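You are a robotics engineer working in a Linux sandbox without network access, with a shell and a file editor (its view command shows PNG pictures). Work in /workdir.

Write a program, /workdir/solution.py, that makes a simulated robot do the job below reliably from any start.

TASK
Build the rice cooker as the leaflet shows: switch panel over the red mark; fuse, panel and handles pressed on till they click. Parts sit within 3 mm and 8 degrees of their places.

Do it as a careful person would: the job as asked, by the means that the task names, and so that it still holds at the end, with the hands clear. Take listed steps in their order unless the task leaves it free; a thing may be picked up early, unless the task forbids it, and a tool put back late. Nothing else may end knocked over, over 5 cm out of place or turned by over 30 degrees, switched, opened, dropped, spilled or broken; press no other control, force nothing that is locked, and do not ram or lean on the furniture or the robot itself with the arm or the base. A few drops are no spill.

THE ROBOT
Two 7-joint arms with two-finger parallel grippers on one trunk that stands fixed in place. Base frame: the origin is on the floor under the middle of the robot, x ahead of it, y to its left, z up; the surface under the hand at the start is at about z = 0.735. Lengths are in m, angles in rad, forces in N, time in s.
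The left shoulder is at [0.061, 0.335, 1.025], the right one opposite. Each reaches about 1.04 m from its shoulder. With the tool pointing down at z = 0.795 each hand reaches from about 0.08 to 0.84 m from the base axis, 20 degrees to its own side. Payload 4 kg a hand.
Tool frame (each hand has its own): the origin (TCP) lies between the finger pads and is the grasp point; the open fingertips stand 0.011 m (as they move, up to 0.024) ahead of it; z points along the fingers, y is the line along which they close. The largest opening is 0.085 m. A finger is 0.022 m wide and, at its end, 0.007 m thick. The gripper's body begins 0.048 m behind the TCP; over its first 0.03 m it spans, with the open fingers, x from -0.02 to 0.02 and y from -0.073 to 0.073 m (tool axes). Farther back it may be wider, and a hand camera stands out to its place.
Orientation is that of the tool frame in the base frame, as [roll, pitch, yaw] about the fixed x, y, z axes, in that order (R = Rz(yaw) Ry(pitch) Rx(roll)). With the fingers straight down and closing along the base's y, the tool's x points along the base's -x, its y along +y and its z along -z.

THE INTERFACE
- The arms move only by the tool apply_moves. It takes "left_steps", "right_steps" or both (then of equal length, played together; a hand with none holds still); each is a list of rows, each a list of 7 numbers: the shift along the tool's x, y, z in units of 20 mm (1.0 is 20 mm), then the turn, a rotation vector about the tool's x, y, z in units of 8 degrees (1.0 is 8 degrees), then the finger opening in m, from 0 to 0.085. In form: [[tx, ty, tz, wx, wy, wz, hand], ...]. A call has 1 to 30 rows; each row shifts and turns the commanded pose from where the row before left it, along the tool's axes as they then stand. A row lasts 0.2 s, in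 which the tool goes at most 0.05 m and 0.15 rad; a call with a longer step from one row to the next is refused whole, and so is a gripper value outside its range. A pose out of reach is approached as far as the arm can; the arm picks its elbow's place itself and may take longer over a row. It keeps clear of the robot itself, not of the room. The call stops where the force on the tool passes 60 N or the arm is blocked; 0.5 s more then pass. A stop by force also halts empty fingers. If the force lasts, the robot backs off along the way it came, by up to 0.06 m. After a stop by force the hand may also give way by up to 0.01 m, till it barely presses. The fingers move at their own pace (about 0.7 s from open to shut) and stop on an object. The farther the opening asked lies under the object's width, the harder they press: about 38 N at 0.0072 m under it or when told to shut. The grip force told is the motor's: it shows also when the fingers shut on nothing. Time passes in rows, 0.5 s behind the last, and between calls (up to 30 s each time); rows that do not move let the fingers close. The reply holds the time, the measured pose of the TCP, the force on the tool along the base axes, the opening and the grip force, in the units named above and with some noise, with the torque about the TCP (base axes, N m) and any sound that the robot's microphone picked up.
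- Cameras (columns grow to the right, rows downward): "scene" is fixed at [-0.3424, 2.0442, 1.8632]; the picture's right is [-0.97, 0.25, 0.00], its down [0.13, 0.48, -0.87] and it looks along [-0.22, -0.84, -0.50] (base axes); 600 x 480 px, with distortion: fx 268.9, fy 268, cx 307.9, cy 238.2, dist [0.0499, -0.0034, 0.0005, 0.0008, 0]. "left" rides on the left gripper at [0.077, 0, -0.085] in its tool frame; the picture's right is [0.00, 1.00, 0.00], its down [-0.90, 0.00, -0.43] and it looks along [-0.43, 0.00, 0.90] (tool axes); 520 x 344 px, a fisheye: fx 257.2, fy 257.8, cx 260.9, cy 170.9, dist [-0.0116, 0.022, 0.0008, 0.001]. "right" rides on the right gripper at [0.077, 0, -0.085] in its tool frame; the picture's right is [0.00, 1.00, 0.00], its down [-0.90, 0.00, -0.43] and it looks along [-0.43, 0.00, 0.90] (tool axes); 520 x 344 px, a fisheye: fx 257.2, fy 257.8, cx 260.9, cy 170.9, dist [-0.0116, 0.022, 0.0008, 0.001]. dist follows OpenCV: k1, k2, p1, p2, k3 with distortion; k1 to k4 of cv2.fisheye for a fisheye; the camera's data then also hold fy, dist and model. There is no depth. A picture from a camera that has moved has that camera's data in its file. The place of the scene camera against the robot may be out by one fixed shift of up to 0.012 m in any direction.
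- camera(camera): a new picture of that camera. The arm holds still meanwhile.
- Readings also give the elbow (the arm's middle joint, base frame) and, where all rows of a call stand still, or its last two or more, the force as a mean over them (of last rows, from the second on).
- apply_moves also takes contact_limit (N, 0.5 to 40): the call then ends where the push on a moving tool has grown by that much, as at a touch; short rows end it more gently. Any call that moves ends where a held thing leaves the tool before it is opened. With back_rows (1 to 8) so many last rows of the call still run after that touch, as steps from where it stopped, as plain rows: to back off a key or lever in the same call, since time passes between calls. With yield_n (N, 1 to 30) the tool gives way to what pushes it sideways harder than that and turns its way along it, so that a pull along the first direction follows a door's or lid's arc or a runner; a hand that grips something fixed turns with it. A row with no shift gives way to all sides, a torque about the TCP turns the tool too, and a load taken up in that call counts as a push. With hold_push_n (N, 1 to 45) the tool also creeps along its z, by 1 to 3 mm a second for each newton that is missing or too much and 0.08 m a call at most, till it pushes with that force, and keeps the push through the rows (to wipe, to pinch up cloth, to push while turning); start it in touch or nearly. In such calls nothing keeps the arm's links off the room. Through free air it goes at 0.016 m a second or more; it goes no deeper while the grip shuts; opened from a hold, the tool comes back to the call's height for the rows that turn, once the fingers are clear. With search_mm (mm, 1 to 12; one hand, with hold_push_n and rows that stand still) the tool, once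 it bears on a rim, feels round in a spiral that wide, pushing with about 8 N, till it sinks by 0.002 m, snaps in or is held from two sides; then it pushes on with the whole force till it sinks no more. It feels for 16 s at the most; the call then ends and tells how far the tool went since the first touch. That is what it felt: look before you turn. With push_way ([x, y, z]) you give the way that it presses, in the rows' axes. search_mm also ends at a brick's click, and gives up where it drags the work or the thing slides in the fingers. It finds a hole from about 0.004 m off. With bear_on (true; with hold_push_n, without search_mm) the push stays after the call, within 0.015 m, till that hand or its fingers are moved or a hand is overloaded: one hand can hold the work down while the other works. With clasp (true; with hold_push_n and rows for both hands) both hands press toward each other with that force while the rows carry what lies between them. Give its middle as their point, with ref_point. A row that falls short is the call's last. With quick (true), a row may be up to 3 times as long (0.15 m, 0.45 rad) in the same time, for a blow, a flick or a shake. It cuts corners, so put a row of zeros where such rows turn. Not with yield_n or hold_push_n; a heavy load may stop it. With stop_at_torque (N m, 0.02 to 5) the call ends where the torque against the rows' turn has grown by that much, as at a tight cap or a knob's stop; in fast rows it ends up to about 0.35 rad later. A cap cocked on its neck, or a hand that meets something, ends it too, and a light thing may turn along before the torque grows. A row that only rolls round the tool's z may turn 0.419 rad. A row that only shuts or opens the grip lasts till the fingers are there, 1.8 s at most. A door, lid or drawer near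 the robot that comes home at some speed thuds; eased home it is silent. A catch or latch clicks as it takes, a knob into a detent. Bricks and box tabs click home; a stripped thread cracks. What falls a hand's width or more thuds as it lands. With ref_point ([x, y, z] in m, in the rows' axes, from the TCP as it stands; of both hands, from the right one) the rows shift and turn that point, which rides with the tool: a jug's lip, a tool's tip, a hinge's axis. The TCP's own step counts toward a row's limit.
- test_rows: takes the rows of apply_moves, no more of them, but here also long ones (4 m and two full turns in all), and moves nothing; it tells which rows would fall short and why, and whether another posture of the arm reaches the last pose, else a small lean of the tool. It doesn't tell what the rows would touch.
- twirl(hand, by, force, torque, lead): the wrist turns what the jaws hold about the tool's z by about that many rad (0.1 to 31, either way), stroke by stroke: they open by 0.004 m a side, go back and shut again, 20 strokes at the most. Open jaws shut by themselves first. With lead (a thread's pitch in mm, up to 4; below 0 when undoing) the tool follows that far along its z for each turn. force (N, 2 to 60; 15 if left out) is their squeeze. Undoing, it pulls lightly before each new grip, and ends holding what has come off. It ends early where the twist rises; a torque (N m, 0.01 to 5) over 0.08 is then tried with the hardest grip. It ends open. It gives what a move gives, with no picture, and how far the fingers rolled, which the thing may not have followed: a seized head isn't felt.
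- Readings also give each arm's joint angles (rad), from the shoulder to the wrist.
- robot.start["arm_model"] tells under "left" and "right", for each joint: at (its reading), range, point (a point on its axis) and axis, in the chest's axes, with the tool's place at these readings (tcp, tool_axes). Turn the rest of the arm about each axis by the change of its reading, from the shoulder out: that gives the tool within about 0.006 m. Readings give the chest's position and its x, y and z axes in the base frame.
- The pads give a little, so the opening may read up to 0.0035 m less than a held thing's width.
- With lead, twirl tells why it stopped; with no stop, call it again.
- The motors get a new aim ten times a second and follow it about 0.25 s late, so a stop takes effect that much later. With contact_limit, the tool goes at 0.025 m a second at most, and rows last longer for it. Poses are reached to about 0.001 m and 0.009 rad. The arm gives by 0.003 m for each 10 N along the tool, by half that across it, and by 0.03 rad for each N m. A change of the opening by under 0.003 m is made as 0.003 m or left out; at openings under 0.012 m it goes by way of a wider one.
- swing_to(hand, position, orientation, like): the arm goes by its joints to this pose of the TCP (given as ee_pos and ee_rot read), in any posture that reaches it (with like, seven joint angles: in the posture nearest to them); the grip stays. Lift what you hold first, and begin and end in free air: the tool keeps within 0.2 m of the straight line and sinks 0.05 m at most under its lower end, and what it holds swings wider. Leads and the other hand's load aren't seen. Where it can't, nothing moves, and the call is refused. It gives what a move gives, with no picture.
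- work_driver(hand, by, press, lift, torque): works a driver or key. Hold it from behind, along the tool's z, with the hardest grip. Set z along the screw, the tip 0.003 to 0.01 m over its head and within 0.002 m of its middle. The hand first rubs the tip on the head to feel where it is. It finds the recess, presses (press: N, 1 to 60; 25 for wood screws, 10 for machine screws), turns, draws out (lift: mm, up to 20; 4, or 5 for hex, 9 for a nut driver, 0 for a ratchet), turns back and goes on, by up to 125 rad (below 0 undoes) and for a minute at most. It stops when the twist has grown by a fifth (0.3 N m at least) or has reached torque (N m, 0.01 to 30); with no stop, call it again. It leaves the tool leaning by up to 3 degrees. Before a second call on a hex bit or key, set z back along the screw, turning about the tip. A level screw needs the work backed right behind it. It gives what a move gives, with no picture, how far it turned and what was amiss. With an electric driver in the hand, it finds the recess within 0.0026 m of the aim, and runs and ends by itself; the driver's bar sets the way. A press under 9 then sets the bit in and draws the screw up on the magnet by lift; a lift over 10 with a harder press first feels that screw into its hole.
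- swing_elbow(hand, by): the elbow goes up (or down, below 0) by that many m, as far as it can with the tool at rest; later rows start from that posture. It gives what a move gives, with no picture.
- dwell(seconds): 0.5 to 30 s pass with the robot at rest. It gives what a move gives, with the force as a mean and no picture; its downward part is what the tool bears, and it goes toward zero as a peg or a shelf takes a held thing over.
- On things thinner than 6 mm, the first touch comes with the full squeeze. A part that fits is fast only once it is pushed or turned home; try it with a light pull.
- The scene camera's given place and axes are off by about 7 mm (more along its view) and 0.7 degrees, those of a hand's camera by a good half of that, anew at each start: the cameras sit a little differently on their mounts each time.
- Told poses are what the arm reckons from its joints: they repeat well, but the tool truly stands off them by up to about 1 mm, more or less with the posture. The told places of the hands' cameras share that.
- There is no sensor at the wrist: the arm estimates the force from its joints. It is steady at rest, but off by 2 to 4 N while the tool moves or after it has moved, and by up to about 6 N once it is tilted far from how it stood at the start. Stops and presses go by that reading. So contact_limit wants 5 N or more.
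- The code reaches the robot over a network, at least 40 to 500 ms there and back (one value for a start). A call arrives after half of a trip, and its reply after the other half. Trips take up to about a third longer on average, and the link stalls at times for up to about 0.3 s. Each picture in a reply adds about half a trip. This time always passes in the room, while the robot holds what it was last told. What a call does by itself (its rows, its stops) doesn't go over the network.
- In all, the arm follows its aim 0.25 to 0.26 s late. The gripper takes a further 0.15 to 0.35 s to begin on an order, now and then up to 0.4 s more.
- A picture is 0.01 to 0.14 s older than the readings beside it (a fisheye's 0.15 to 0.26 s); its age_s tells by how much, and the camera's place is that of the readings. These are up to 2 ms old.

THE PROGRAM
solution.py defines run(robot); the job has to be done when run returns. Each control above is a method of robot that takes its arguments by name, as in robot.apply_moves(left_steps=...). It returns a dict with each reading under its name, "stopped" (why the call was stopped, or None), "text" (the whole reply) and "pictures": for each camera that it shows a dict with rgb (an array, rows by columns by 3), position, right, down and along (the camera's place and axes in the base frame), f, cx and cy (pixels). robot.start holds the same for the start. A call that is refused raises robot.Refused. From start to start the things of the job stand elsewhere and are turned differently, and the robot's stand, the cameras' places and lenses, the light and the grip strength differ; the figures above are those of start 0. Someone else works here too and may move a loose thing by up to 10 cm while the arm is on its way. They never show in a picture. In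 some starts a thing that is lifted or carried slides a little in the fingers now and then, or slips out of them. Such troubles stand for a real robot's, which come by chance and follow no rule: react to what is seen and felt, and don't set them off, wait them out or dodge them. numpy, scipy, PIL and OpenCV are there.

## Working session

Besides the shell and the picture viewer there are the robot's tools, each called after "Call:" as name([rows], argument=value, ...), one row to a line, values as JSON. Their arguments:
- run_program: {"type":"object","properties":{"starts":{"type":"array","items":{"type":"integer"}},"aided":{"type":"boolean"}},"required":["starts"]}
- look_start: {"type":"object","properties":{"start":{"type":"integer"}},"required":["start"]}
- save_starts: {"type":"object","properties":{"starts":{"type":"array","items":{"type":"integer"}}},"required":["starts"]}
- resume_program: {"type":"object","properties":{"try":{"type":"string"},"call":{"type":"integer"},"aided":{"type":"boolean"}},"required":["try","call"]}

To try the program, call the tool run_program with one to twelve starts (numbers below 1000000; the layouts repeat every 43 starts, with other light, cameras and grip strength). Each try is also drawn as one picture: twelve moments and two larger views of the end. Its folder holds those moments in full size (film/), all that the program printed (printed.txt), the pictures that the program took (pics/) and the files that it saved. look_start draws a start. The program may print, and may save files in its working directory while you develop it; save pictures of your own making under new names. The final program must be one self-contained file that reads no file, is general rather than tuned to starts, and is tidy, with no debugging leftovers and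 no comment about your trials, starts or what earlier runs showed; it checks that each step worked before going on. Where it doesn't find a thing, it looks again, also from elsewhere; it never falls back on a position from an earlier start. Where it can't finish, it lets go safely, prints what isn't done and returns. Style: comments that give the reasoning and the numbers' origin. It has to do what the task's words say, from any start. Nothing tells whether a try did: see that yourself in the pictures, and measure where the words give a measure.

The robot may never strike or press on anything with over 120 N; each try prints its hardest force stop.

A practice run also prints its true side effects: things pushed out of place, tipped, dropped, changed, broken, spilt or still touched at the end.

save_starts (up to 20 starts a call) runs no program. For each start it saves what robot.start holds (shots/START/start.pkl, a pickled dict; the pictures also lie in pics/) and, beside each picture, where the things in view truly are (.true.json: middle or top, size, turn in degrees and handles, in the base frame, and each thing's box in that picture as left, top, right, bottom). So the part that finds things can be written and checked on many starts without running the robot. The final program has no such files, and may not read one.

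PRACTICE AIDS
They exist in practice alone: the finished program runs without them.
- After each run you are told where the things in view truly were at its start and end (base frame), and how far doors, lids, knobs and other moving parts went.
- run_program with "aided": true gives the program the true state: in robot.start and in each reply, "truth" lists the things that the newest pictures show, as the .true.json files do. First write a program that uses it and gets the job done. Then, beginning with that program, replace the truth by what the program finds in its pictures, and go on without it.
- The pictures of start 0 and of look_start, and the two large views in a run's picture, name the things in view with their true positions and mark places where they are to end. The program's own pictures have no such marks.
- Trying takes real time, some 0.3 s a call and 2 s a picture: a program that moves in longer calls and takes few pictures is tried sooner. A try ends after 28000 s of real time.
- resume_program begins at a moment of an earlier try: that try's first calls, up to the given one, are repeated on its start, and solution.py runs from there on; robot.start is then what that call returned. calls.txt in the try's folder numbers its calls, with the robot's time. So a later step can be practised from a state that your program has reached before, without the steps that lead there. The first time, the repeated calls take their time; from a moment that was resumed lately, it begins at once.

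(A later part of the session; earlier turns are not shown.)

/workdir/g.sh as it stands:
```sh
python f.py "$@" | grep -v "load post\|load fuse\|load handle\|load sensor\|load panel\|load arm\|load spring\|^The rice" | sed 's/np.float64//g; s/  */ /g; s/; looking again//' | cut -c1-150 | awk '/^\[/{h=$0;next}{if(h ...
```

```bash
cd /workdir && sh g.sh 027:141 | head -80; echo ------; sh g.sh 027:148 | head -90
```

```text
===== 027_start141
[157] t=302 thermal fuse SEAT right w12 [411. 4. 743.] h28 l0 -> [ 554. -181. 743.] h1 l0
 lower 5.7 True
 slide 2
 trial [0. 0.]
[268] t=488 pot sensor SEAT right w25 [ 813. -167. 743.] h-165 l14 -> [ 593. -159. 768.] h165 l14
the fingers did not close on the pot sensor
 search pot sensor [(0.67, 592, -156, 771, 0), (0.65, 811, -76, 743, 0), (0.38, 815, -69, 747, 90), (0.27, 500, -169, 747, 90)]
 found pot sensor 0.67 [ 592. -156. 771.] [0. 0. 1.]
 [309] loose sensor 0.82/57 d[ 5.1 -2.5 0. ] r[0. 0. 0.] | t-e [213.9 83.8 -28. ] tilt 0
 [316] seat sensor 0.63/62 d[2. 0.5 0. ] r[0. 0. 0.] | t-e [216.5 83.3 -28. ] tilt 0
 faces False z agree 1.0 y agree 1.0
[345] t=612 shell SEAT left w5 [750. 91. 785.] h-78 l0 -> [ 593. -159. 751.] h-165 l0
 [357] load shell 0.89/312 d[-1.2 -0.3 2.6] r[ 0.4 0.2 -0.1] | t-e [-1.2 -0.7 -1.5] tilt 1
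 [362] host base 0.76/287 d[-0.2 2.7 0. ] r[ 0. 0. -0.] | t-e [-0.4 -1.8 0. ] tilt 0
[370] t=663 side handle SEAT right w46 [457. -97. 743.] h97 l7 -> [ 497. -155. 821.] h180 l7
 lower 7.3 True
 slide 0
 lower 7.8 True
 trial [-0.9 0. ]
[407] t=729 side handle SEAT right w46 [550. 3. 743.] h166 l0 -> [ 689. -158. 821.] h180 l0
 push 27 True
[489] t=865 switch panel SEAT left w46 [410. -14. 763.] h-150 l7 -> [594. -66. 759.] h-90 l7
 [534] host shell 0.75/298 d[1.1 4.4 0. ] r[ 0. 0. -0.3] | t-e [ 0.1 -2.2 3. ] tilt 3
 centre shell [ 0.3 -5.7] [ 0.1 -5.7] [ 0.2 -5.7]
 [546] host shell 0.34/200 d[-0.1 0.2 0. ] r[ 0. 0. -0.1] | t-e [-0.3 -1.4 3. ] tilt 3
the shell is not where it was
 [577] host shell 0.52/390 d[-0. -1. 0.] r[ 0. 0. -0.2] | t-e [-0. -1.3 3. ] tilt 3
 centre shell [ 0.3 -5.7] [ 0.1 -5.8] [ 0.2 -5.7]
 [584] host shell 0.36/199 d[0.1 0.2 0. ] r[0. 0. 0.2] | t-e [-0.1 -1.5 3. ] tilt 3
the shell is not where it was
 [603] still shell 0.52/1839 d[0. 0.3 0. ] r[0. 0. 0.1] | t-e [-0. -1.6 3. ] tilt 3
 [614] host shell 0.52/383 d[ 0. -1. 0.] r[0. 0. 0.3] | t-e [-0.1 -1.2 3. ] tilt 3
 centre shell [ 0.3 -5.6] [ 0.1 -5.8] [ 0.2 -5.7]
 [621] host shell 0.34/196 d[0. 0.4 0. ] r[ 0. 0. -0.2] | t-e [-0.2 -1.6 3. ] tilt 3
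the shell is not where it was
 centre shell [ 0.3 -5.6] [-0. -5.8] [ 0.1 -5.7]
 [658] host shell 0.38/213 d[-0.1 -0. 0. ] r[0. 0. 0.2] | t-e [-0.1 -1.3 3. ] tilt 3
the shell is not where it was
 [679] still shell 0.48/1843 d[-0.3 0. 0. ] r[0. 0. 0.1] | t-e [ 0.1 -1.4 3. ] tilt 3
 [690] host shell 0.52/385 d[ 0.5 -1.1 0. ] r[ 0. 0. -0.3] | t-e [-0.3 -1.2 3. ] tilt 3
 centre shell [ 0.5 -5.7] [ 0. -5.7] [ 0.3 -5.7]
 [697] host shell 0.41/212 d[ 1.3 -1. 0. ] r[ 0. 0. -0.2] | t-e [-1.6 -0.2 3. ] tilt 3
 [707] host shell 0.86/357 d[-1.2 -5. 0. ] r[0. 0. 0.5] | t-e [-0.3 -1.2 0. ] tilt 0
 centre shell [-0. 1.4] [-0.3 1.7] [-0.1 1.6]
 centre shell [-0.2 0.6] [-0.5 1. ] [-0.3 0.8]
 centre shell [-0.1 0.2] [-0.3 0.8] [-0.2 0.5]
[756] t=1327 inner pot SEAT right w8 [ 765. -409. 780.] h-135 l25 -> [ 592. -160. 780.] h-135 l25
 centre inner pot [-0.4 1.1] [-0.3 0.3] [-0.4 0.7]
 centre inner pot [-0.1 0.2] [ 0. -0.5] [-0. -0.1]
[816] t=1435 lid SEAT right w30 [ 586. -443. 756.] h-90 l0 -> [ 592. -159. 856.] h-90 l0
 centre lid [-0.7 0.6] [-0.5 -0.5] [-0.6 0.1]
------
===== 027_start148
[255] t=487 pot sensor SEAT right w25 [526. -53. 743.] h150 l0 -> [ 692. -103. 768.] h157 l0
 faces False z agree 1.0 y agree 1.0
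[363] t=695 side handle SEAT right w46 [487. 60. 743.] h150 l21 -> [788. -92. 821.] h-173 l21
 [385] host shell 0.09/22 d[-0.5 -0.1 -0. ] r[ 0. 0. -0.] | t-e [ 1.3 -0.7 0. ] tilt 0
 lower 7.6 True
 [391] host shell 0.09/22 d[-0.1 0.3 -0. ] r[ 0. 0. -0.] | t-e [ 0.9 -1. 0. ] tilt 0
 slide 5
 lower 3.5 False
 trial [0. 0.]
[424] t=808 switch panel down right w46 [360. -10. 743.] h135 l35 -> [360. -10. 735.] h120 l55
 [438] apply_moves stopped in row 14 (right hand): the held thing left the tool; the commanded pose is now the measured one {'open': (0.0847, 0.0381)}
the switch panel has slipped out of the fingers
 search switch panel [(0.89, 343, 13, 743, 90), (0.46, 330, 28, 743, 90), (0.36, 686, -11, 787, 0)]
 found switch panel 0.89 [343. 13. 743.] [0. 1. 0.]
 faces False z agree -1.0 y agree -1.0
 faces False z agree -1.0 y agree -1.0
 faces True z agree -1.0 y agree -1.0
[509] t=987 switch panel SEAT left w46 [360. 9. 763.] h150 l14 -> [683. -13. 759.] h-84 l14
the switch panel is not in the fingers as it was taken
 [570] still shell 0.79/1548 d[ 0.5 -9.8 -0. ] r[0. 0. 0.8] | t-e [-0.3 0.1 0. ] tilt 0
 still switch panel [ 0.12 562. ]
 search switch panel [(0.96, 378, -4, 743, 90), (0.25, 689, -29, 787, 0), (0.14, 398, 2, 763, 0)]
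 found switch panel 0.96 [378. -4. 743.] [0. 1. 0.]
 faces False z agree 1.0 y agree 1.0
 faces False z agree 1.0 y agree 1.0
[617] t=1194 switch panel SEAT left w46 [361. -11. 763.] h119 l14 -> [682. -23. 759.] h-83 l14
 [642] apply_moves stopped in row 8 (left hand): the held thing left the tool; the commanded pose is now the measured one {'heard': 'thud', 'open': (0
the switch panel has slipped out of the fingers
 search switch panel [(0.32, 683, -30, 787, 0)]
 search switch panel [(0.38, 685, -24, 787, 0)]
the switch panel is not in sight
 search switch panel [(0.33, 686, -26, 787, 0)]
 search switch panel [(0.45, 685, -24, 787, 0)]
the switch panel is not in sight
 search switch panel [(0.27, 686, -27, 787, 0)]
 search switch panel [(0.37, 684, -28, 787, 0)]
the switch panel is not in sight
 search switch panel [(0.28, 686, -27, 787, 0)]
 search switch panel [(0.41, 684, -24, 787, 0)]
the switch panel is not in sight
Not mounted: switch panel, inner pot, lid
```

```bash
cd /workdir && cat show.sh see2.py; . ./show.sh; show 027_start141 262 320; show 027_start141 489 560
```

```text
show () 
{ 
    awk -v a=$2 -v b=$3 '{ if (match($0,/\[[0-9]+\]/)) c=substr($0,RSTART+1,RLENGTH-2)+0; if (c>=a && c<=b) print }' runs/$1/dev.txt | grep -v -e '  check  (' -e still -e '    mark' | cut -c1-140
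}
from see import *
# whole pictures with edge dots of the fitted thing
def whole(s,th,others,scale=1.5,gamma=.8):
    im=cv2.resize((255*(s.rgb[...,::-1]/255)**gamma).astype(np.uint8),None,fx=scale,fy=scale,interpolation=cv2.INTER_CUBIC)
    e=s.edges_of(th,others)
    if len(e):
        px,nm=s.outline(th.pose,e);off,stg=snap(s.tones(th.kind),px,nm,e[:,6],1.5)
        for p,o,g in zip(px,off,stg):
            col=(0,255,0) if abs(o)<1.1 and g>FAINT else (0,0,255) if g<=FAINT else (255,0,255)
            cv2.circle(im,tuple(np.round(((p+.5)*scale-.5)*16).astype(int)),24,col,-1,cv2.LINE_AA,4)
    return im
if __name__=='__main__':
    ims=[]
    for a in sys.argv[1:]:
        run,st,call,*tag=a.split(':')
        s,th,others,n=scene(int(run),int(st),int(call),*tag)
        im=whole(s,th,others);cv2.putText(im,f"{a} {n[8][0]:.2f}",(44,14),0,.5,(0,255,255));ims.append(im)
    cv2.imwrite('v/a.png',mont(ims,2))
  [268] loose sensor 0.85/84 d[-0.6 -1.3  0. ] r[0. 0. 0.] | t-e [ 0.1 -0.7  0. ] tilt 0
  faces True z agree 1.0 y agree -0.9
[268] t=488 pot sensor SEAT right w25 [ 813. -167.  743.] h-165 l14 -> [ 593. -159.  768.] h165 l14
  [275] loose sensor 0.90/83 d[ 0.2 -0.3  0. ] r[0. 0. 0.] | t-e [-0.1 -0.4  0. ] tilt 0
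the fingers did not close on the pot sensor; looking again
  search pot sensor [(0.67, 592, -156, 771, 0), (0.65, 811, -76, 743, 0), (0.38, 815, -69, 747, 90), (0.27, 500, -169, 747, 90)]
  found pot sensor 0.67 [ 592. -156.  771.] [0. 0. 1.]
  check sensor 0.59/70 (1)
  [309] loose sensor 0.82/57 d[ 5.1 -2.5  0. ] r[0. 0. 0.] | t-e [213.9  83.8 -28. ] tilt 0
  faces True z agree 1.0 y agree 1.0
  [316] host base 0.76/200 d[ 0.4 -1.9  0. ] r[ 0.   0.  -0.2] | t-e [-0.6  0.8  0. ] tilt 0
  [316] seat sensor 0.63/62 d[2.  0.5 0. ] r[0. 0. 0.] | t-e [216.5  83.3 -28. ] tilt 0
[489] t=865 switch panel SEAT left w46 [410. -14. 763.] h-150 l7 -> [594. -66. 759.] h-90 l7
  [497] host shell 0.72/116 d[-2.3  0.8  0. ] r[0.  0.  0.7] | t-e [ 0.2 -2.4  0. ] tilt 0
  [505] loose panel 0.93/94 d[ 0.9 -0.2  0. ] r[ 0.   0.  -0.2] | t-e [-0.9 -2.3  0. ] tilt 0
  [510] load panel 0.72/78 d[-1.8 -0.   1.2] r[ 0.2  0.  -0. ] | t-e [-0.1  1.6 -0.9] tilt 0
  [514] load panel 1.00/76 d[-0.6 -0.1  0.2] r[-0.2  0.7  0.1] | t-e [-0.9  0.3 -1.4] tilt 0
  [519] load panel 0.90/78 d[0.3 0.  0.6] r[-0.1  1.4  0. ] | t-e [-1.8 -0.3 -1.4] tilt 1
  [519] host shell 0.68/65 d[-0.   0.4  0. ] r[ 0.   0.  -0.1] | t-e [ 0.2 -2.7  0. ] tilt 0
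  lower 1.4 True
  push 14 False
  push 18 False
    [524] apply_moves  {'heard': 'snap'}
  push 22 True
  [534] host shell 0.75/298 d[1.1 4.4 0. ] r[ 0.   0.  -0.3] | t-e [ 0.1 -2.2  3. ] tilt 3
  [534] host plate 0.98/170 d[-0.1 -2.3  0. ] r[ 0.   0.  -0.2] | t-e [-0.2 -1.  -0.2] tilt 0
  [539] host shell 0.53/393 d[ 0.5 -0.9  0. ] r[0.  0.  0.2] | t-e [-0.3 -1.3  3. ] tilt 3
  [539] host plate 0.97/179 d[ 0.2 -1.   0. ] r[0. 0. 0.] | t-e [-0.5 -0.  -0.2] tilt 0
  centre shell [ 0.3 -5.7] [ 0.1 -5.7] [ 0.2 -5.7]
  [546] host shell 0.34/200 d[-0.1  0.2  0. ] r[ 0.   0.  -0.1] | t-e [-0.3 -1.4  3. ] tilt 3
the shell is not where it was; looking again
```

```bash
cd /workdir && cat src/p2b_find.py
```

```text
# ---------------------------------------------------------------- finding things

class Area:
    """A grid of level places, for pictures redrawn as if from straight above."""

    def __init__(self, low, high, cell):
        self.cell = cell
        self.places = np.stack(np.meshgrid(*map(np.arange, low, high, (cell, cell))), -1)

    def pixels(self, shot, z):
        """Where the shot shows each place at that height (worked out coarsely, then spread)."""
        shape = self.places.shape[1::-1]
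        coarse = cv2.resize(self.places, (shape[0] // 3, shape[1] // 3))
        return cv2.resize(shot.project(np.dstack([coarse, np.full(coarse.shape[:2], z)])), shape)


MAT_COLOUR = np.array([98, 122, 140])         # every camera's colours are scaled to show it so


def find_mat(shots):
    """The pose of the blue mat, or None; the cameras' colour casts are set by it."""
    area = Area((0.1, -0.9), (1.1, 0.7), 5 * MM)
    votes, colours = np.zeros(area.places.shape[:2], np.float32), {shot.eye: [] for shot in shots}
    for shot in shots:
        pixels = area.pixels(shot, BENCH_Z)
        rgb = sample(cv2.GaussianBlur(shot.rgb, (0, 0), 1), pixels)
        red, green, blue = np.moveaxis(np.log(rgb + 4.0), -1, 0)
        seen = (sample(shot.open_view([]), pixels) > 0.5) & (rgb[..., 1] > 70)
        if not seen.any():
            return None
        # Whatever the cast, the mat is the bluest large thing; wood is 0.6 less blue in the log.
        blueness = blue - red - np.percentile((blue - red)[seen], 95)
        mat = seen & (blueness > -0.13)
        votes += mat.astype(float) - (seen & (blueness < -0.5))
        colours[shot.eye].append(rgb[mat])
    for eye, seen in colours.items():
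        eye.gain = MAT_COLOUR / np.median(np.vstack(seen), axis=0)
    best, pose = 0.25, None                   # a quarter of the mat must have been seen
    offsets = np.stack(np.meshgrid(*[np.arange(-80, 81) * area.cell] * 2), -1)
    for heading in np.arange(-20, 21) * DEG:
        inside = np.all(np.abs(offsets @ turn(heading * Z)[:2, :2]) < MAT_HALF, axis=-1)
        score = cv2.filter2D(votes, -1, np.float32(inside / inside.sum()), borderType=cv2.BORDER_CONSTANT)
        if score.max() > best:
            place = area.places[np.unravel_index(score.argmax(), score.shape)]
            best, pose = score.max(), frame((*place, BENCH_Z), turn(heading * Z))
    return pose


def has_colour(thing, shots, others):
    """Whether the pictures show the thing's colour where it is thought to be."""
    points, seen = carry(thing.pose, thing.kind.core), []
    for shot in shots:
        shown = shot.shows(points, others)
        if shown.mean() > 0.3:
            seen.append(np.median(shot.colour_at(points[shown]), axis=0))
    if not seen:
        return False
    red, green, blue = np.median(seen, axis=0) + 4
    grey = 0.75 < red / green < 1.35 and 0.8 < green / blue < 1.3
    return {"dark": grey and green < 125, "pale": grey and green > 85, "red": red > 1.6 * green,
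            "orange": red > 1.1 * green > 1.3 * blue, "gold": green > 1.1 * blue}[thing.kind.colour]


def borne_out(thing, fit, shots, others):
    """A fair fit needs the right colour as well. A good one does not: glare can bleach a part."""
    return fit.share > CERTAIN or fit.share > CONVINCING and has_colour(thing, shots, others)


def edge_field(kind, area, shots, masks, z):
    """The edges that lie at this height, as vectors of twice their direction, so that light
    and dark sides count alike. Edges at other heights do not line up between the pictures."""
    total, weight = 0, 0.7
    for shot, mask in zip(shots, masks):
        pixels = area.pixels(shot, z)
        tones = sample(shot.tones(kind), pixels)
        dx, dy = (cv2.Sobel(tones, -1, 1 - i, i, scale=1 / 8) for i in range(2))
        field = np.dstack([cv2.transform(part, np.ones((1, 3))) for part in (dx * dx - dy * dy, 2 * dx * dy)])
        field /= (cv2.magnitude(*cv2.split(field)) + FAINT ** 2)[..., None]
        # A picture counts less from 0.3 m on, where its pixels grow larger than the grid's.
        square = ((area.places - shot.place[:2]) ** 2).sum(-1) + (shot.place[2] - z) ** 2
        seen = np.float32(sample(mask, pixels) * np.minimum(1, 0.3 ** 2 / square))[..., None]
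        total, weight = total + field * seen, weight + seen
    return cv2.GaussianBlur(total / weight, (0, 0), 0.8)


def likely_places(kind, rest, area, floor, shots, masks):
    """Scores and poses in the area at which the part's upper outline matches the edges best."""
    model, above = Thing(kind, resting(kind, 0, 0, 0, rest, floor)), np.array([0, 0, 100.0])
    upright = rest[2, 2] > 0.9
    edges = np.vstack([kind.edges] + [tube.flanks(100 * rest[2]) for tube in kind.flanked if not upright])
    points, tangents = carry(model.pose, edges[:, :3]), edges[:, 3:6] @ rest.T
    upper = model.hit(above, unit(points - above)) > np.linalg.norm(points - above, axis=1) - MM
    levels = np.round(points[:, 2] / MM).astype(int)
    level = max(set(levels[upper]), key=lambda value: (levels[upper] == value).sum() + value / 5)
    chosen = upper & (np.abs(levels - level) < 2)
    field = edge_field(kind, area, shots, masks, level * MM)
    # The large parts have round outlines; their heading is looked for afterwards.
    circular = kind in LARGE or (kind.round and upright)
    headings = [0] if circular else np.arange(0, (2 if kind is LEVER else 1) * np.pi, 3 * MM / kind.reach)
    half, scores = int(kind.reach / area.cell) + 2, []
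    for heading in headings:
        axes = turn(heading * Z)
        column, row = np.round(points[chosen] @ axes[:2].T / area.cell).astype(int).T + half
        doubled = 2 * np.arctan2(*(tangents[chosen] @ axes[1::-1].T).T) + np.pi
        stencil = np.zeros((2 * half + 1, 2 * half + 1, 2), np.float32)
        np.add.at(stencil, (row, column), np.c_[np.cos(doubled), np.sin(doubled)] / len(row))
        scores.append(sum(cv2.filter2D(field[..., i], -1, stencil[..., i], borderType=cv2.BORDER_CONSTANT)
                          for i in range(2)))
    score, best = np.max(scores, axis=0), np.argmax(scores, axis=0)
    peaks = np.argwhere((score == cv2.dilate(score, np.ones((11, 11)))) & (score > 0.12))
    return [(score[peak], resting(kind, *area.places[peak], headings[best[peak]], rest, floor))
            for peak in map(tuple, peaks)]


def collide(thing, other):
    """Whether two parts would take up the same room. Large ones do not stand in one another."""
    if thing.kind in LARGE and other.kind in LARGE:
        return np.linalg.norm((thing.middle - other.middle)[:2]) < 0.1
    return other.kind in COUNTS and any(b.distance(carry(a.pose, a.kind.core)).min() < -MM
                                        for a, b in ((thing, other), (other, thing)))


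def candidates(kind, count, corners, floor, shots, others):
    """The likeliest things of this kind that the pictures show on a level floor between two
    corners, clear of the others: so many for each way that it can rest."""
    area = Area(*corners, (2.5 if kind in LARGE else 1.5) * MM)
    masks = [shot.open_view(others if floor == BENCH_Z else []) for shot in shots]
    for rest in kind.rests:
        places = likely_places(kind, rest, area, floor, shots, masks)
        things = (Thing(kind, pose) for _, pose in sorted(places, key=lambda place: -place[0])[:60])
        yield from itertools.islice((thing for thing in things if has_colour(thing, shots, others)
                                     and not any(collide(thing, other) for other in others)), count)


def nearest(shots, thing, count):
    """The pictures that show the thing best."""
    points = carry(thing.pose, thing.kind.core)
    return sorted(shots, key=lambda shot: -shot.shows(points, []).mean()
                  / np.linalg.norm(shot.place - thing.middle) ** 2)[:count]


def find_heading(thing, shots, others):
    if not thing.kind.round:
        sweep(thing, nearest(shots, thing, 4), others,
              {5: np.arange(0, 2 * np.pi / thing.kind.folds, 3 * DEG)}, thing.pose[:3, :3])


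def fit_found(thing, shots, others, dropped):
    """Fit a candidate, and return the share of its edges that show. A dropped one may have come
    to lean on something; the smallest parts are too stubby for that."""
    shots = nearest(shots, thing, 5)
    if thing.kind in LARGE:
        find_heading(thing, shots, others)
    level, level_pose = settle(thing, shots, others, 5 * MM, 12 * DEG), thing.pose
    if dropped and thing.kind.reach > 20 * MM:
        reaches = [reach for reach in (16, 12, 8, 6, 4, 3, 2) if reach < thing.kind.reach / (3 * MM)]
        refine([thing], shots, others, [thing.kind.reach / 4] * 3 + [20 * DEG] * 3, reaches=reaches)
        if thing.kind in LARGE:
            find_heading(thing, shots, others)
        aslant = refine([thing], shots, others, [3 * MM] * 3 + [5 * DEG] * 3)
        # So free a fit finds some edges anywhere, so it has to be far better, and above the bench.
        if (aslant.share > max(level.share, CERTAIN) + 0.1 and aslant.count > PLENTY
                and carry(thing.pose, thing.kind.skin)[:, 2].min() > BENCH_Z - 3 * MM):
            return aslant.share
    thing.pose = level_pose
    return level.share * min(level.count / (2.5 * PLENTY), 1)     # one picture alone may deceive


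ON_BENCH = np.array([4 * MM, 4 * MM, 0, 0, 0, 5 * DEG])


def find_pads(eye, shots):
    """The open fingers are all that stays in place from one picture to the next. Where they
    show tells roughly how the camera is shifted. Returns the picture of them alone."""
    own = [shot for shot in shots if shot.eye is eye]
    shot = Shot({**own[0].picture, "rgb": np.mean([shot.rgb for shot in own], axis=0)}, eye, None)
    pads, axes = Thing(PADS, shot.tool), shot.told[:3, :3]
    across, along = np.arange(-12, 12.1, 0.75) * MM, np.arange(-16, 17, 2) * MM
    sweep(pads, [shot], [], {0: across, 1: across, 2: along}, axes)
    eye.error = eye.error + np.r_[(shot.tool - pads.pose)[:3, 3] @ axes, 0, 0, 0]
    return shot


def calibrate(things, shots, others, pads):
    """Fit the large parts and the cameras' mounts together. The pictures face different ways,
    so a mount's error cannot hide in the parts' places; the pads tell its shift from its turn."""
    for reaches in ((5, 4, 3), (3, 2, 1.5, 1.5)):
        for thing in things:
            find_heading(thing, shots, [other for other in things + others if other is not thing])
        fit = refine(things, shots, others, ON_BENCH, reaches=reaches, pads=pads)
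    return fit


def mark_pixels(mark, pose, shot, others):
    """How many pixels the mark takes up in the picture; 0 if it is hidden or nearly edge-on."""
    points = carry(pose, np.vstack([mark.light, mark.dark]))
    toward = shot.place - points.mean(0)
    facing = unit(toward) @ pose[:3, :3] @ mark.normal
    if facing < 0.4 or not shot.shows(points, others).all():
        return 0
    return facing * mark.size * shot.focal[0] / np.linalg.norm(toward)


def read_faces(thing, sightings, others):
    """A block's outline is the same after a half turn about any axis. Of these poses the thing
    takes the one that its marks bear out best. Returns its lead over the next different one.
    Each sighting is a picture and the middle of the block as that picture shows it."""
    kind, ranked = thing.kind, []
    for axis in (0 * X, X, Y, Z):
        turned, score = thing.pose @ nudged(np.eye(4), np.r_[0, 0, 0, np.pi * axis], np.eye(3), kind.middle), 0
        for mark, (shot, middle) in itertools.product(kind.marks, sightings):
            pose = frame(middle - thing.middle) @ turned
            pixels = mark_pixels(mark, pose, shot, others)
            if pixels > 2:
                light, dark = (shot.colour_at(carry(pose, points))[:, mark.channel] + 4
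                               for points in (mark.light, mark.dark))
                contrast = np.log(np.percentile(light, 75) / np.percentile(dark, 25))
                print("    mark", axis, mark.normal, round(pixels, 1), round(contrast, 2))  #dev
                score += min(pixels - 2, 2) * np.clip(2 * contrast / mark.contrast - 2, -1, 1)
        ranked.append((score, turned))
    ranked.sort(key=lambda entry: -entry[0])
    best, thing.pose = ranked[0]
    return best - next(score for score, pose in ranked
                       if min(apart(pose, thing.pose @ alike)[1] for alike in kind.alike) > 1)
```

```bash
cd /workdir && cat src/p2_vision.py
```

```text
# ---------------------------------------------------------------- pictures

def sample(image, pixels, mode=cv2.INTER_LINEAR):
    return cv2.remap(image, pixels.astype(np.float32), None, mode, borderMode=cv2.BORDER_REPLICATE)


class Eye:
    """What is learnt about one hand's camera: how it really sits, and its colour cast."""

    def __init__(self):
        self.error = np.zeros(6)      # shift and turn, in the camera's own axes
        self.gain = np.ones(3)


class Shot:
    """One fisheye picture of a hand camera."""

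    def __init__(self, picture, eye, opening):
        self.picture, self.eye, self.rgb, self.lens = picture, eye, picture["rgb"], picture["dist"]
        self.focal = np.array([picture["f"], picture["fy"]])
        self.centre = np.array([picture["cx"], picture["cy"]])
        axes = np.array([picture["right"], picture["down"], picture["along"]]).T
        self.told = frame(picture["position"], Rotation.from_matrix(axes).as_matrix())
        self.tool = self.told @ inverse(frame(CAMERA, CAMERA_AXES))
        self.screens = [] if opening is None else hand_screens(opening)

    def imagined_at(self, tool, opening):
        """The same camera at another pose of the tool, to tell what would be in sight there."""
        shot = copy.copy(self)
        shot.tool, shot.told, shot.screens = tool, tool @ frame(CAMERA, CAMERA_AXES), hand_screens(opening)
        return shot

    @property
    def pose(self):
        return self.told @ frame(self.eye.error[:3], turn(self.eye.error[3:]))

    @property
    def place(self):
        return self.pose[:3, 3]

    @cached_property
    def _light(self):
        """The square root evens out the contrast of edges in light and in shadow."""
        return cv2.GaussianBlur(np.sqrt(self.rgb.astype(np.float32) / 255 + 0.01), (0, 0), 0.6)

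    @cached_property
    def _yellow(self):
        """The spring's coils glitter all over; only its hue shows where it ends."""
        _, green, blue = cv2.split(cv2.GaussianBlur(np.float32(self.rgb * self.eye.gain + 10), (0, 0), 0.6))
        return np.dstack([0.3 * np.clip(np.log(green / blue), 0.05, 0.6)] * 3)

    def tones(self, kind):
        """The picture in which to look for the edges of this kind of part."""
        return self._yellow if kind.colour == "gold" else self._light

    def _stretch(self, angle):
        return 1 + sum(k * angle ** (2 * i + 2) for i, k in enumerate(self.lens))

    def project(self, points):
        local = carry(inverse(self.pose), points)
        off_axis = np.hypot(local[..., 0], local[..., 1]) + 1e-12
        angle = np.minimum(np.arctan2(off_axis, local[..., 2]), 1.6)
        return self.centre + self.focal * local[..., :2] * (angle * self._stretch(angle) / off_axis)[..., None]

    def rays(self, pixels):
        flat = (pixels - self.centre) / self.focal
        angle = stretched = np.linalg.norm(flat, axis=-1)
        for _ in range(4):
            angle = stretched / self._stretch(angle)
        local = np.concatenate([unit(flat) * np.sin(angle)[..., None], np.cos(angle)[..., None]], -1)
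        return local @ self.pose[:3, :3].T

    def covers(self, pixels):
        """The picture's corners are black from 1.05 focal lengths on."""
        size = np.array(self.rgb.shape[1::-1])
        return (np.all((pixels > 4) & (pixels < size - 5), axis=-1)
                & (np.linalg.norm((pixels - self.centre) / self.focal, axis=-1) < 1.02))

    def free_run(self, rays, things):
        """How far the rays go before they meet the hand or one of the things."""
        eye, local = carry(inverse(self.tool), self.place), rays @ self.tool[:3, :3]
        return np.min([box.hit(eye, local) for box in self.screens]
                      + [thing.hit(self.place, rays) for thing in things], axis=0)

    def open_view(self, things):
        """A mask of the picture: 1 where neither the hand nor one of the things is in the way."""
        shape = self.rgb.shape[1::-1]
        grid = np.stack(np.meshgrid(*[np.arange(1.5, size, 4) for size in shape]), -1)
        pixels = grid.reshape(-1, 2)
        free = self.covers(pixels) & np.isinf(self.free_run(self.rays(pixels), things))
        return cv2.resize(free.reshape(grid.shape[:2]).astype(np.float32), shape)

    def shows(self, points, things):
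        length = np.linalg.norm(points - self.place, axis=1)
        return (self.covers(self.project(points))
                & (self.free_run(unit(points - self.place), things) > length - 0.5 * MM))

    def edges_of(self, thing, others):
        """The thing's edge samples that should be in sight, in its own frame."""
        eye = carry(inverse(thing.pose), self.place)
        edges = np.vstack([thing.kind.edges] + [tube.flanks(eye) for tube in thing.kind.flanked])
        return edges[self.shows(carry(thing.pose, edges[:, :3]), [thing, *others])]

    def outline(self, pose, edges):
        """Pixels of the edge samples, and their normals (inward) in the picture."""
        pixels = self.project(carry(pose, edges[:, :3]))
        along = unit(self.project(carry(pose, edges[:, :3] + 0.1 * MM * edges[:, 3:6])) - pixels)
        return pixels, np.c_[along[:, 1], -along[:, 0]]

    def colour_at(self, points):
        return sample(self.rgb, self.project(points)[None])[0] * self.eye.gain


# ---------------------------------------------------------------- fitting a part's pose to its edges

FAINT = 0.025       # a step in tone over one pixel that stands clear of the cameras' grain

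# The task gives about 4 mm, more along the view, and 0.4 degrees for a hand camera's mount.
MOUNT_DOUBT = np.r_[3 * MM, 3 * MM, 5 * MM, [0.4 * DEG] * 3]

Fit = namedtuple("Fit", "share count")    # the share of the visible edge samples that were found
CONVINCING, CERTAIN = 0.4, 0.6            # a bare mat shows 0.1, a part in full light 0.8
PLENTY = 50                               # fewer samples than this may fit by chance
CLOSE = (5, 4, 3, 2, 1.5)                 # search widths in pixels for a close picture


def edge_strength(steps, polarity):
    """The strength of steps in tone (last axis: colours), nil where they go the wrong way."""
    wrong = polarity * steps.sum(-1) < 0
    return np.where(wrong, 0, np.linalg.norm(steps, axis=-1))


def snap(tones, pixels, normals, polarity, reach):
    """The strongest edge within reach of each pixel along its normal: offset and strength."""
    offsets = np.arange(-reach - 0.75, reach + 0.76, 0.25)
    path = pixels[:, None] + offsets[:, None] * normals[:, None]
    sideways = 0.7 * normals[:, None, ::-1] * (1, -1)
    profile = sum(sample(tones, path + k * sideways, cv2.INTER_CUBIC) for k in (-1, 0, 1)) / 3
    strength = edge_strength(profile[:, 4:] - profile[:, :-4], polarity[:, None])
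    before, at, after = strength[:, :-2], strength[:, 1:-1], strength[:, 2:]
    offsets = offsets[3:-3]
    # Only true peaks count, and of two alike the nearer one.
    rank = np.where((at >= before) & (at > after), at, 0) * np.exp(-0.5 * (offsets / reach) ** 2)
    best = np.arange(len(pixels)), rank.argmax(1)
    bend = before[best] - 2 * at[best] + after[best] - 1e-9
    shift = np.clip(0.5 * (before[best] - after[best]) / bend, -1, 1)
    return offsets[best[1]] + 0.25 * shift, np.where(rank[best] > 0, at[best], 0)


def with_riders(things, others):
    """The things and what is mounted on them, each with all that may hide it. The edges of
    what is mounted on a thing count as its own."""
    return [(thing, [other for other in things + others if other is not thing])
            for thing in things + [other for other in others if other.host in things]]


def sweep(thing, shots, others, spans, axes=np.eye(3), pivot=None):
    """Move the thing to the best of a grid of poses. spans: {degree of freedom: values}."""
    start, pivot = thing.pose, thing.middle if pivot is None else pivot
    steps = np.zeros((np.prod([len(values) for values in spans.values()]), 6))
    steps[:, list(spans)] = list(itertools.product(*spans.values()))
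    score = np.zeros(len(steps))
    turns, group = np.unique(steps[:, 3:], axis=0, return_inverse=True)
    for shot in shots:
        smooth = cv2.GaussianBlur(shot.tones(thing.kind), (0, 0), 0.7)
        slopes = [cv2.Sobel(smooth, -1, 1 - i, i, scale=1 / 8) for i in range(2)]
        for index, (part, screens) in itertools.product(range(len(turns)), with_riders([thing], others)):
            thing.pose = nudged(start, np.r_[0, 0, 0, turns[index]], axes, pivot)
            edges, members = shot.edges_of(part, screens), group.ravel() == index
            if len(edges):
                _, normals = shot.outline(part.pose, edges)
                pixels = shot.project(carry(part.pose, edges[:, :3]) + (steps[members, :3] @ axes.T)[:, None])
                slope = sum(sample(slopes[i], pixels) * normals[:, i, None] for i in range(2))
                strength = edge_strength(slope, edges[:, 6])
                # A blank surface scores about 0.25, and so must an edge that is out of sight.
                score[members] += (strength / (strength + FAINT) - 0.25).sum(1)
    thing.pose = nudged(start, steps[score.argmax()], axes, pivot)


def refine(things, shots, others, doubt, axes=np.eye(3), reaches=(3, 2, 1.5, 1.5), pads=()):
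    """Least-squares fit of the things' poses to the edges near their outlines.

    doubt: how far off each of the six degrees of freedom (in these axes) may be; 0 holds it.
    pads: pictures of the open fingers; the mounts of these cameras are then fitted as well."""
    pairs = [(shot, thing, screens) for shot in shots for thing, screens in with_riders(things, others)]
    pairs += [(shot, Thing(PADS, shot.tool), []) for shot in pads]
    eyes = [shot.eye for shot in pads]
    starts, errors = [(thing.pose, thing.middle) for thing in things], [eye.error for eye in eyes]
    scale = np.array([doubt] * len(things) + [MOUNT_DOUBT] * len(eyes), float)
    free = np.nonzero(scale)

    def adopt(values):
        steps = np.zeros(scale.shape)
        steps[free] = values * scale[free]
        for thing, (start, pivot), step in zip(things, starts, steps):
            thing.pose = nudged(start, step, axes, pivot)
        for eye, error, step in zip(eyes, errors, steps[len(things):]):
            eye.error = error + step

    def misses():
        return np.concatenate([((shot.project(carry(thing.pose, points)) - found) * normals).sum(1)
                               for shot, thing, points, found, normals in matches])

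    values = np.zeros(len(free[0]))
    for reach in reaches:
        matches, strengths, worths = [], [], []
        for shot, thing, screens in pairs:
            edges = shot.edges_of(thing, screens)
            if len(edges):
                pixels, normals = shot.outline(thing.pose, edges)
                offset, strength = snap(shot.tones(thing.kind), pixels, normals, edges[:, 6], reach)
                matches.append((shot, thing, edges[:, :3], pixels + offset[:, None] * normals, normals))
                strengths.append(strength)
                # The pads alone are free of the arm's error of up to 1 mm, which a whole picture shares.
                worths.append(np.full(len(edges), 100 if thing.kind is PADS else 1))
        if not matches:
            return Fit(0, 0)
        strength, miss, slopes = np.concatenate(strengths), misses(), []
        for probe in np.eye(len(values)) * 1e-3:
            adopt(values + probe)
            slopes.append((misses() - miss) / 1e-3)
        slopes, change = np.reshape(slopes, (len(values), len(miss))).T, np.zeros(len(values))
        for _ in range(5):
            # Neighbouring samples err together, so each counts as good to one pixel only.
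            weight = np.concatenate(worths) * strength ** 2 / (strength ** 2 + (2 * FAINT) ** 2)
            weight = weight / (1 + ((miss + slopes @ change) / (reach / 3)) ** 2)
            change = -np.linalg.solve(slopes.T * weight @ slopes + np.eye(len(values)),
                                      slopes.T @ (weight * miss) + values)
        values = values + change
        adopt(values)
    return Fit(np.mean((np.abs(misses()) < 1.1) & (strength > FAINT)), len(strength))


def settle(thing, shots, others, shift=6 * MM, swing=6 * DEG):
    """Fit a thing that rests on something level and is within shift and swing of its pose."""
    kind = thing.kind
    upright_round = kind.round and abs(thing.pose[2, 2]) > 0.9
    slides = np.linspace(-shift, shift, 2 * int(np.ceil(shift / (1.2 * MM))) + 1)
    swings = np.linspace(-swing, swing, 2 * int(np.ceil(swing * kind.reach / (2.5 * MM))) + 1)
    sweep(thing, shots, others, {0: slides, 1: slides, 5: [0] if upright_round else swings})
    return refine([thing], shots, others, (3 * MM, 3 * MM, 0, 0, 0, 0 if upright_round else 5 * DEG))


def refit(thing, shots, others, doubt, spans, axes=np.eye(3), pivot=None):
    """Fit a thing from its pose, and in case it has slid, from the best of a grid of poses
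    (see sweep). That second fit counts only if it is clearly the better one."""
    start = thing.pose
    near, near_pose = refine([thing], shots, others, doubt, axes, CLOSE), thing.pose
    thing.pose = start
    sweep(thing, shots, others, spans, axes, pivot)
    wide = refine([thing], shots, others, doubt, axes, CLOSE)
    # Two standard errors of a share are one over the root of the count at the most.
    if wide.count > PLENTY and wide.share > max(near.share + wide.count ** -0.5, CERTAIN):
        return wide
    thing.pose = near_pose
    return near
```

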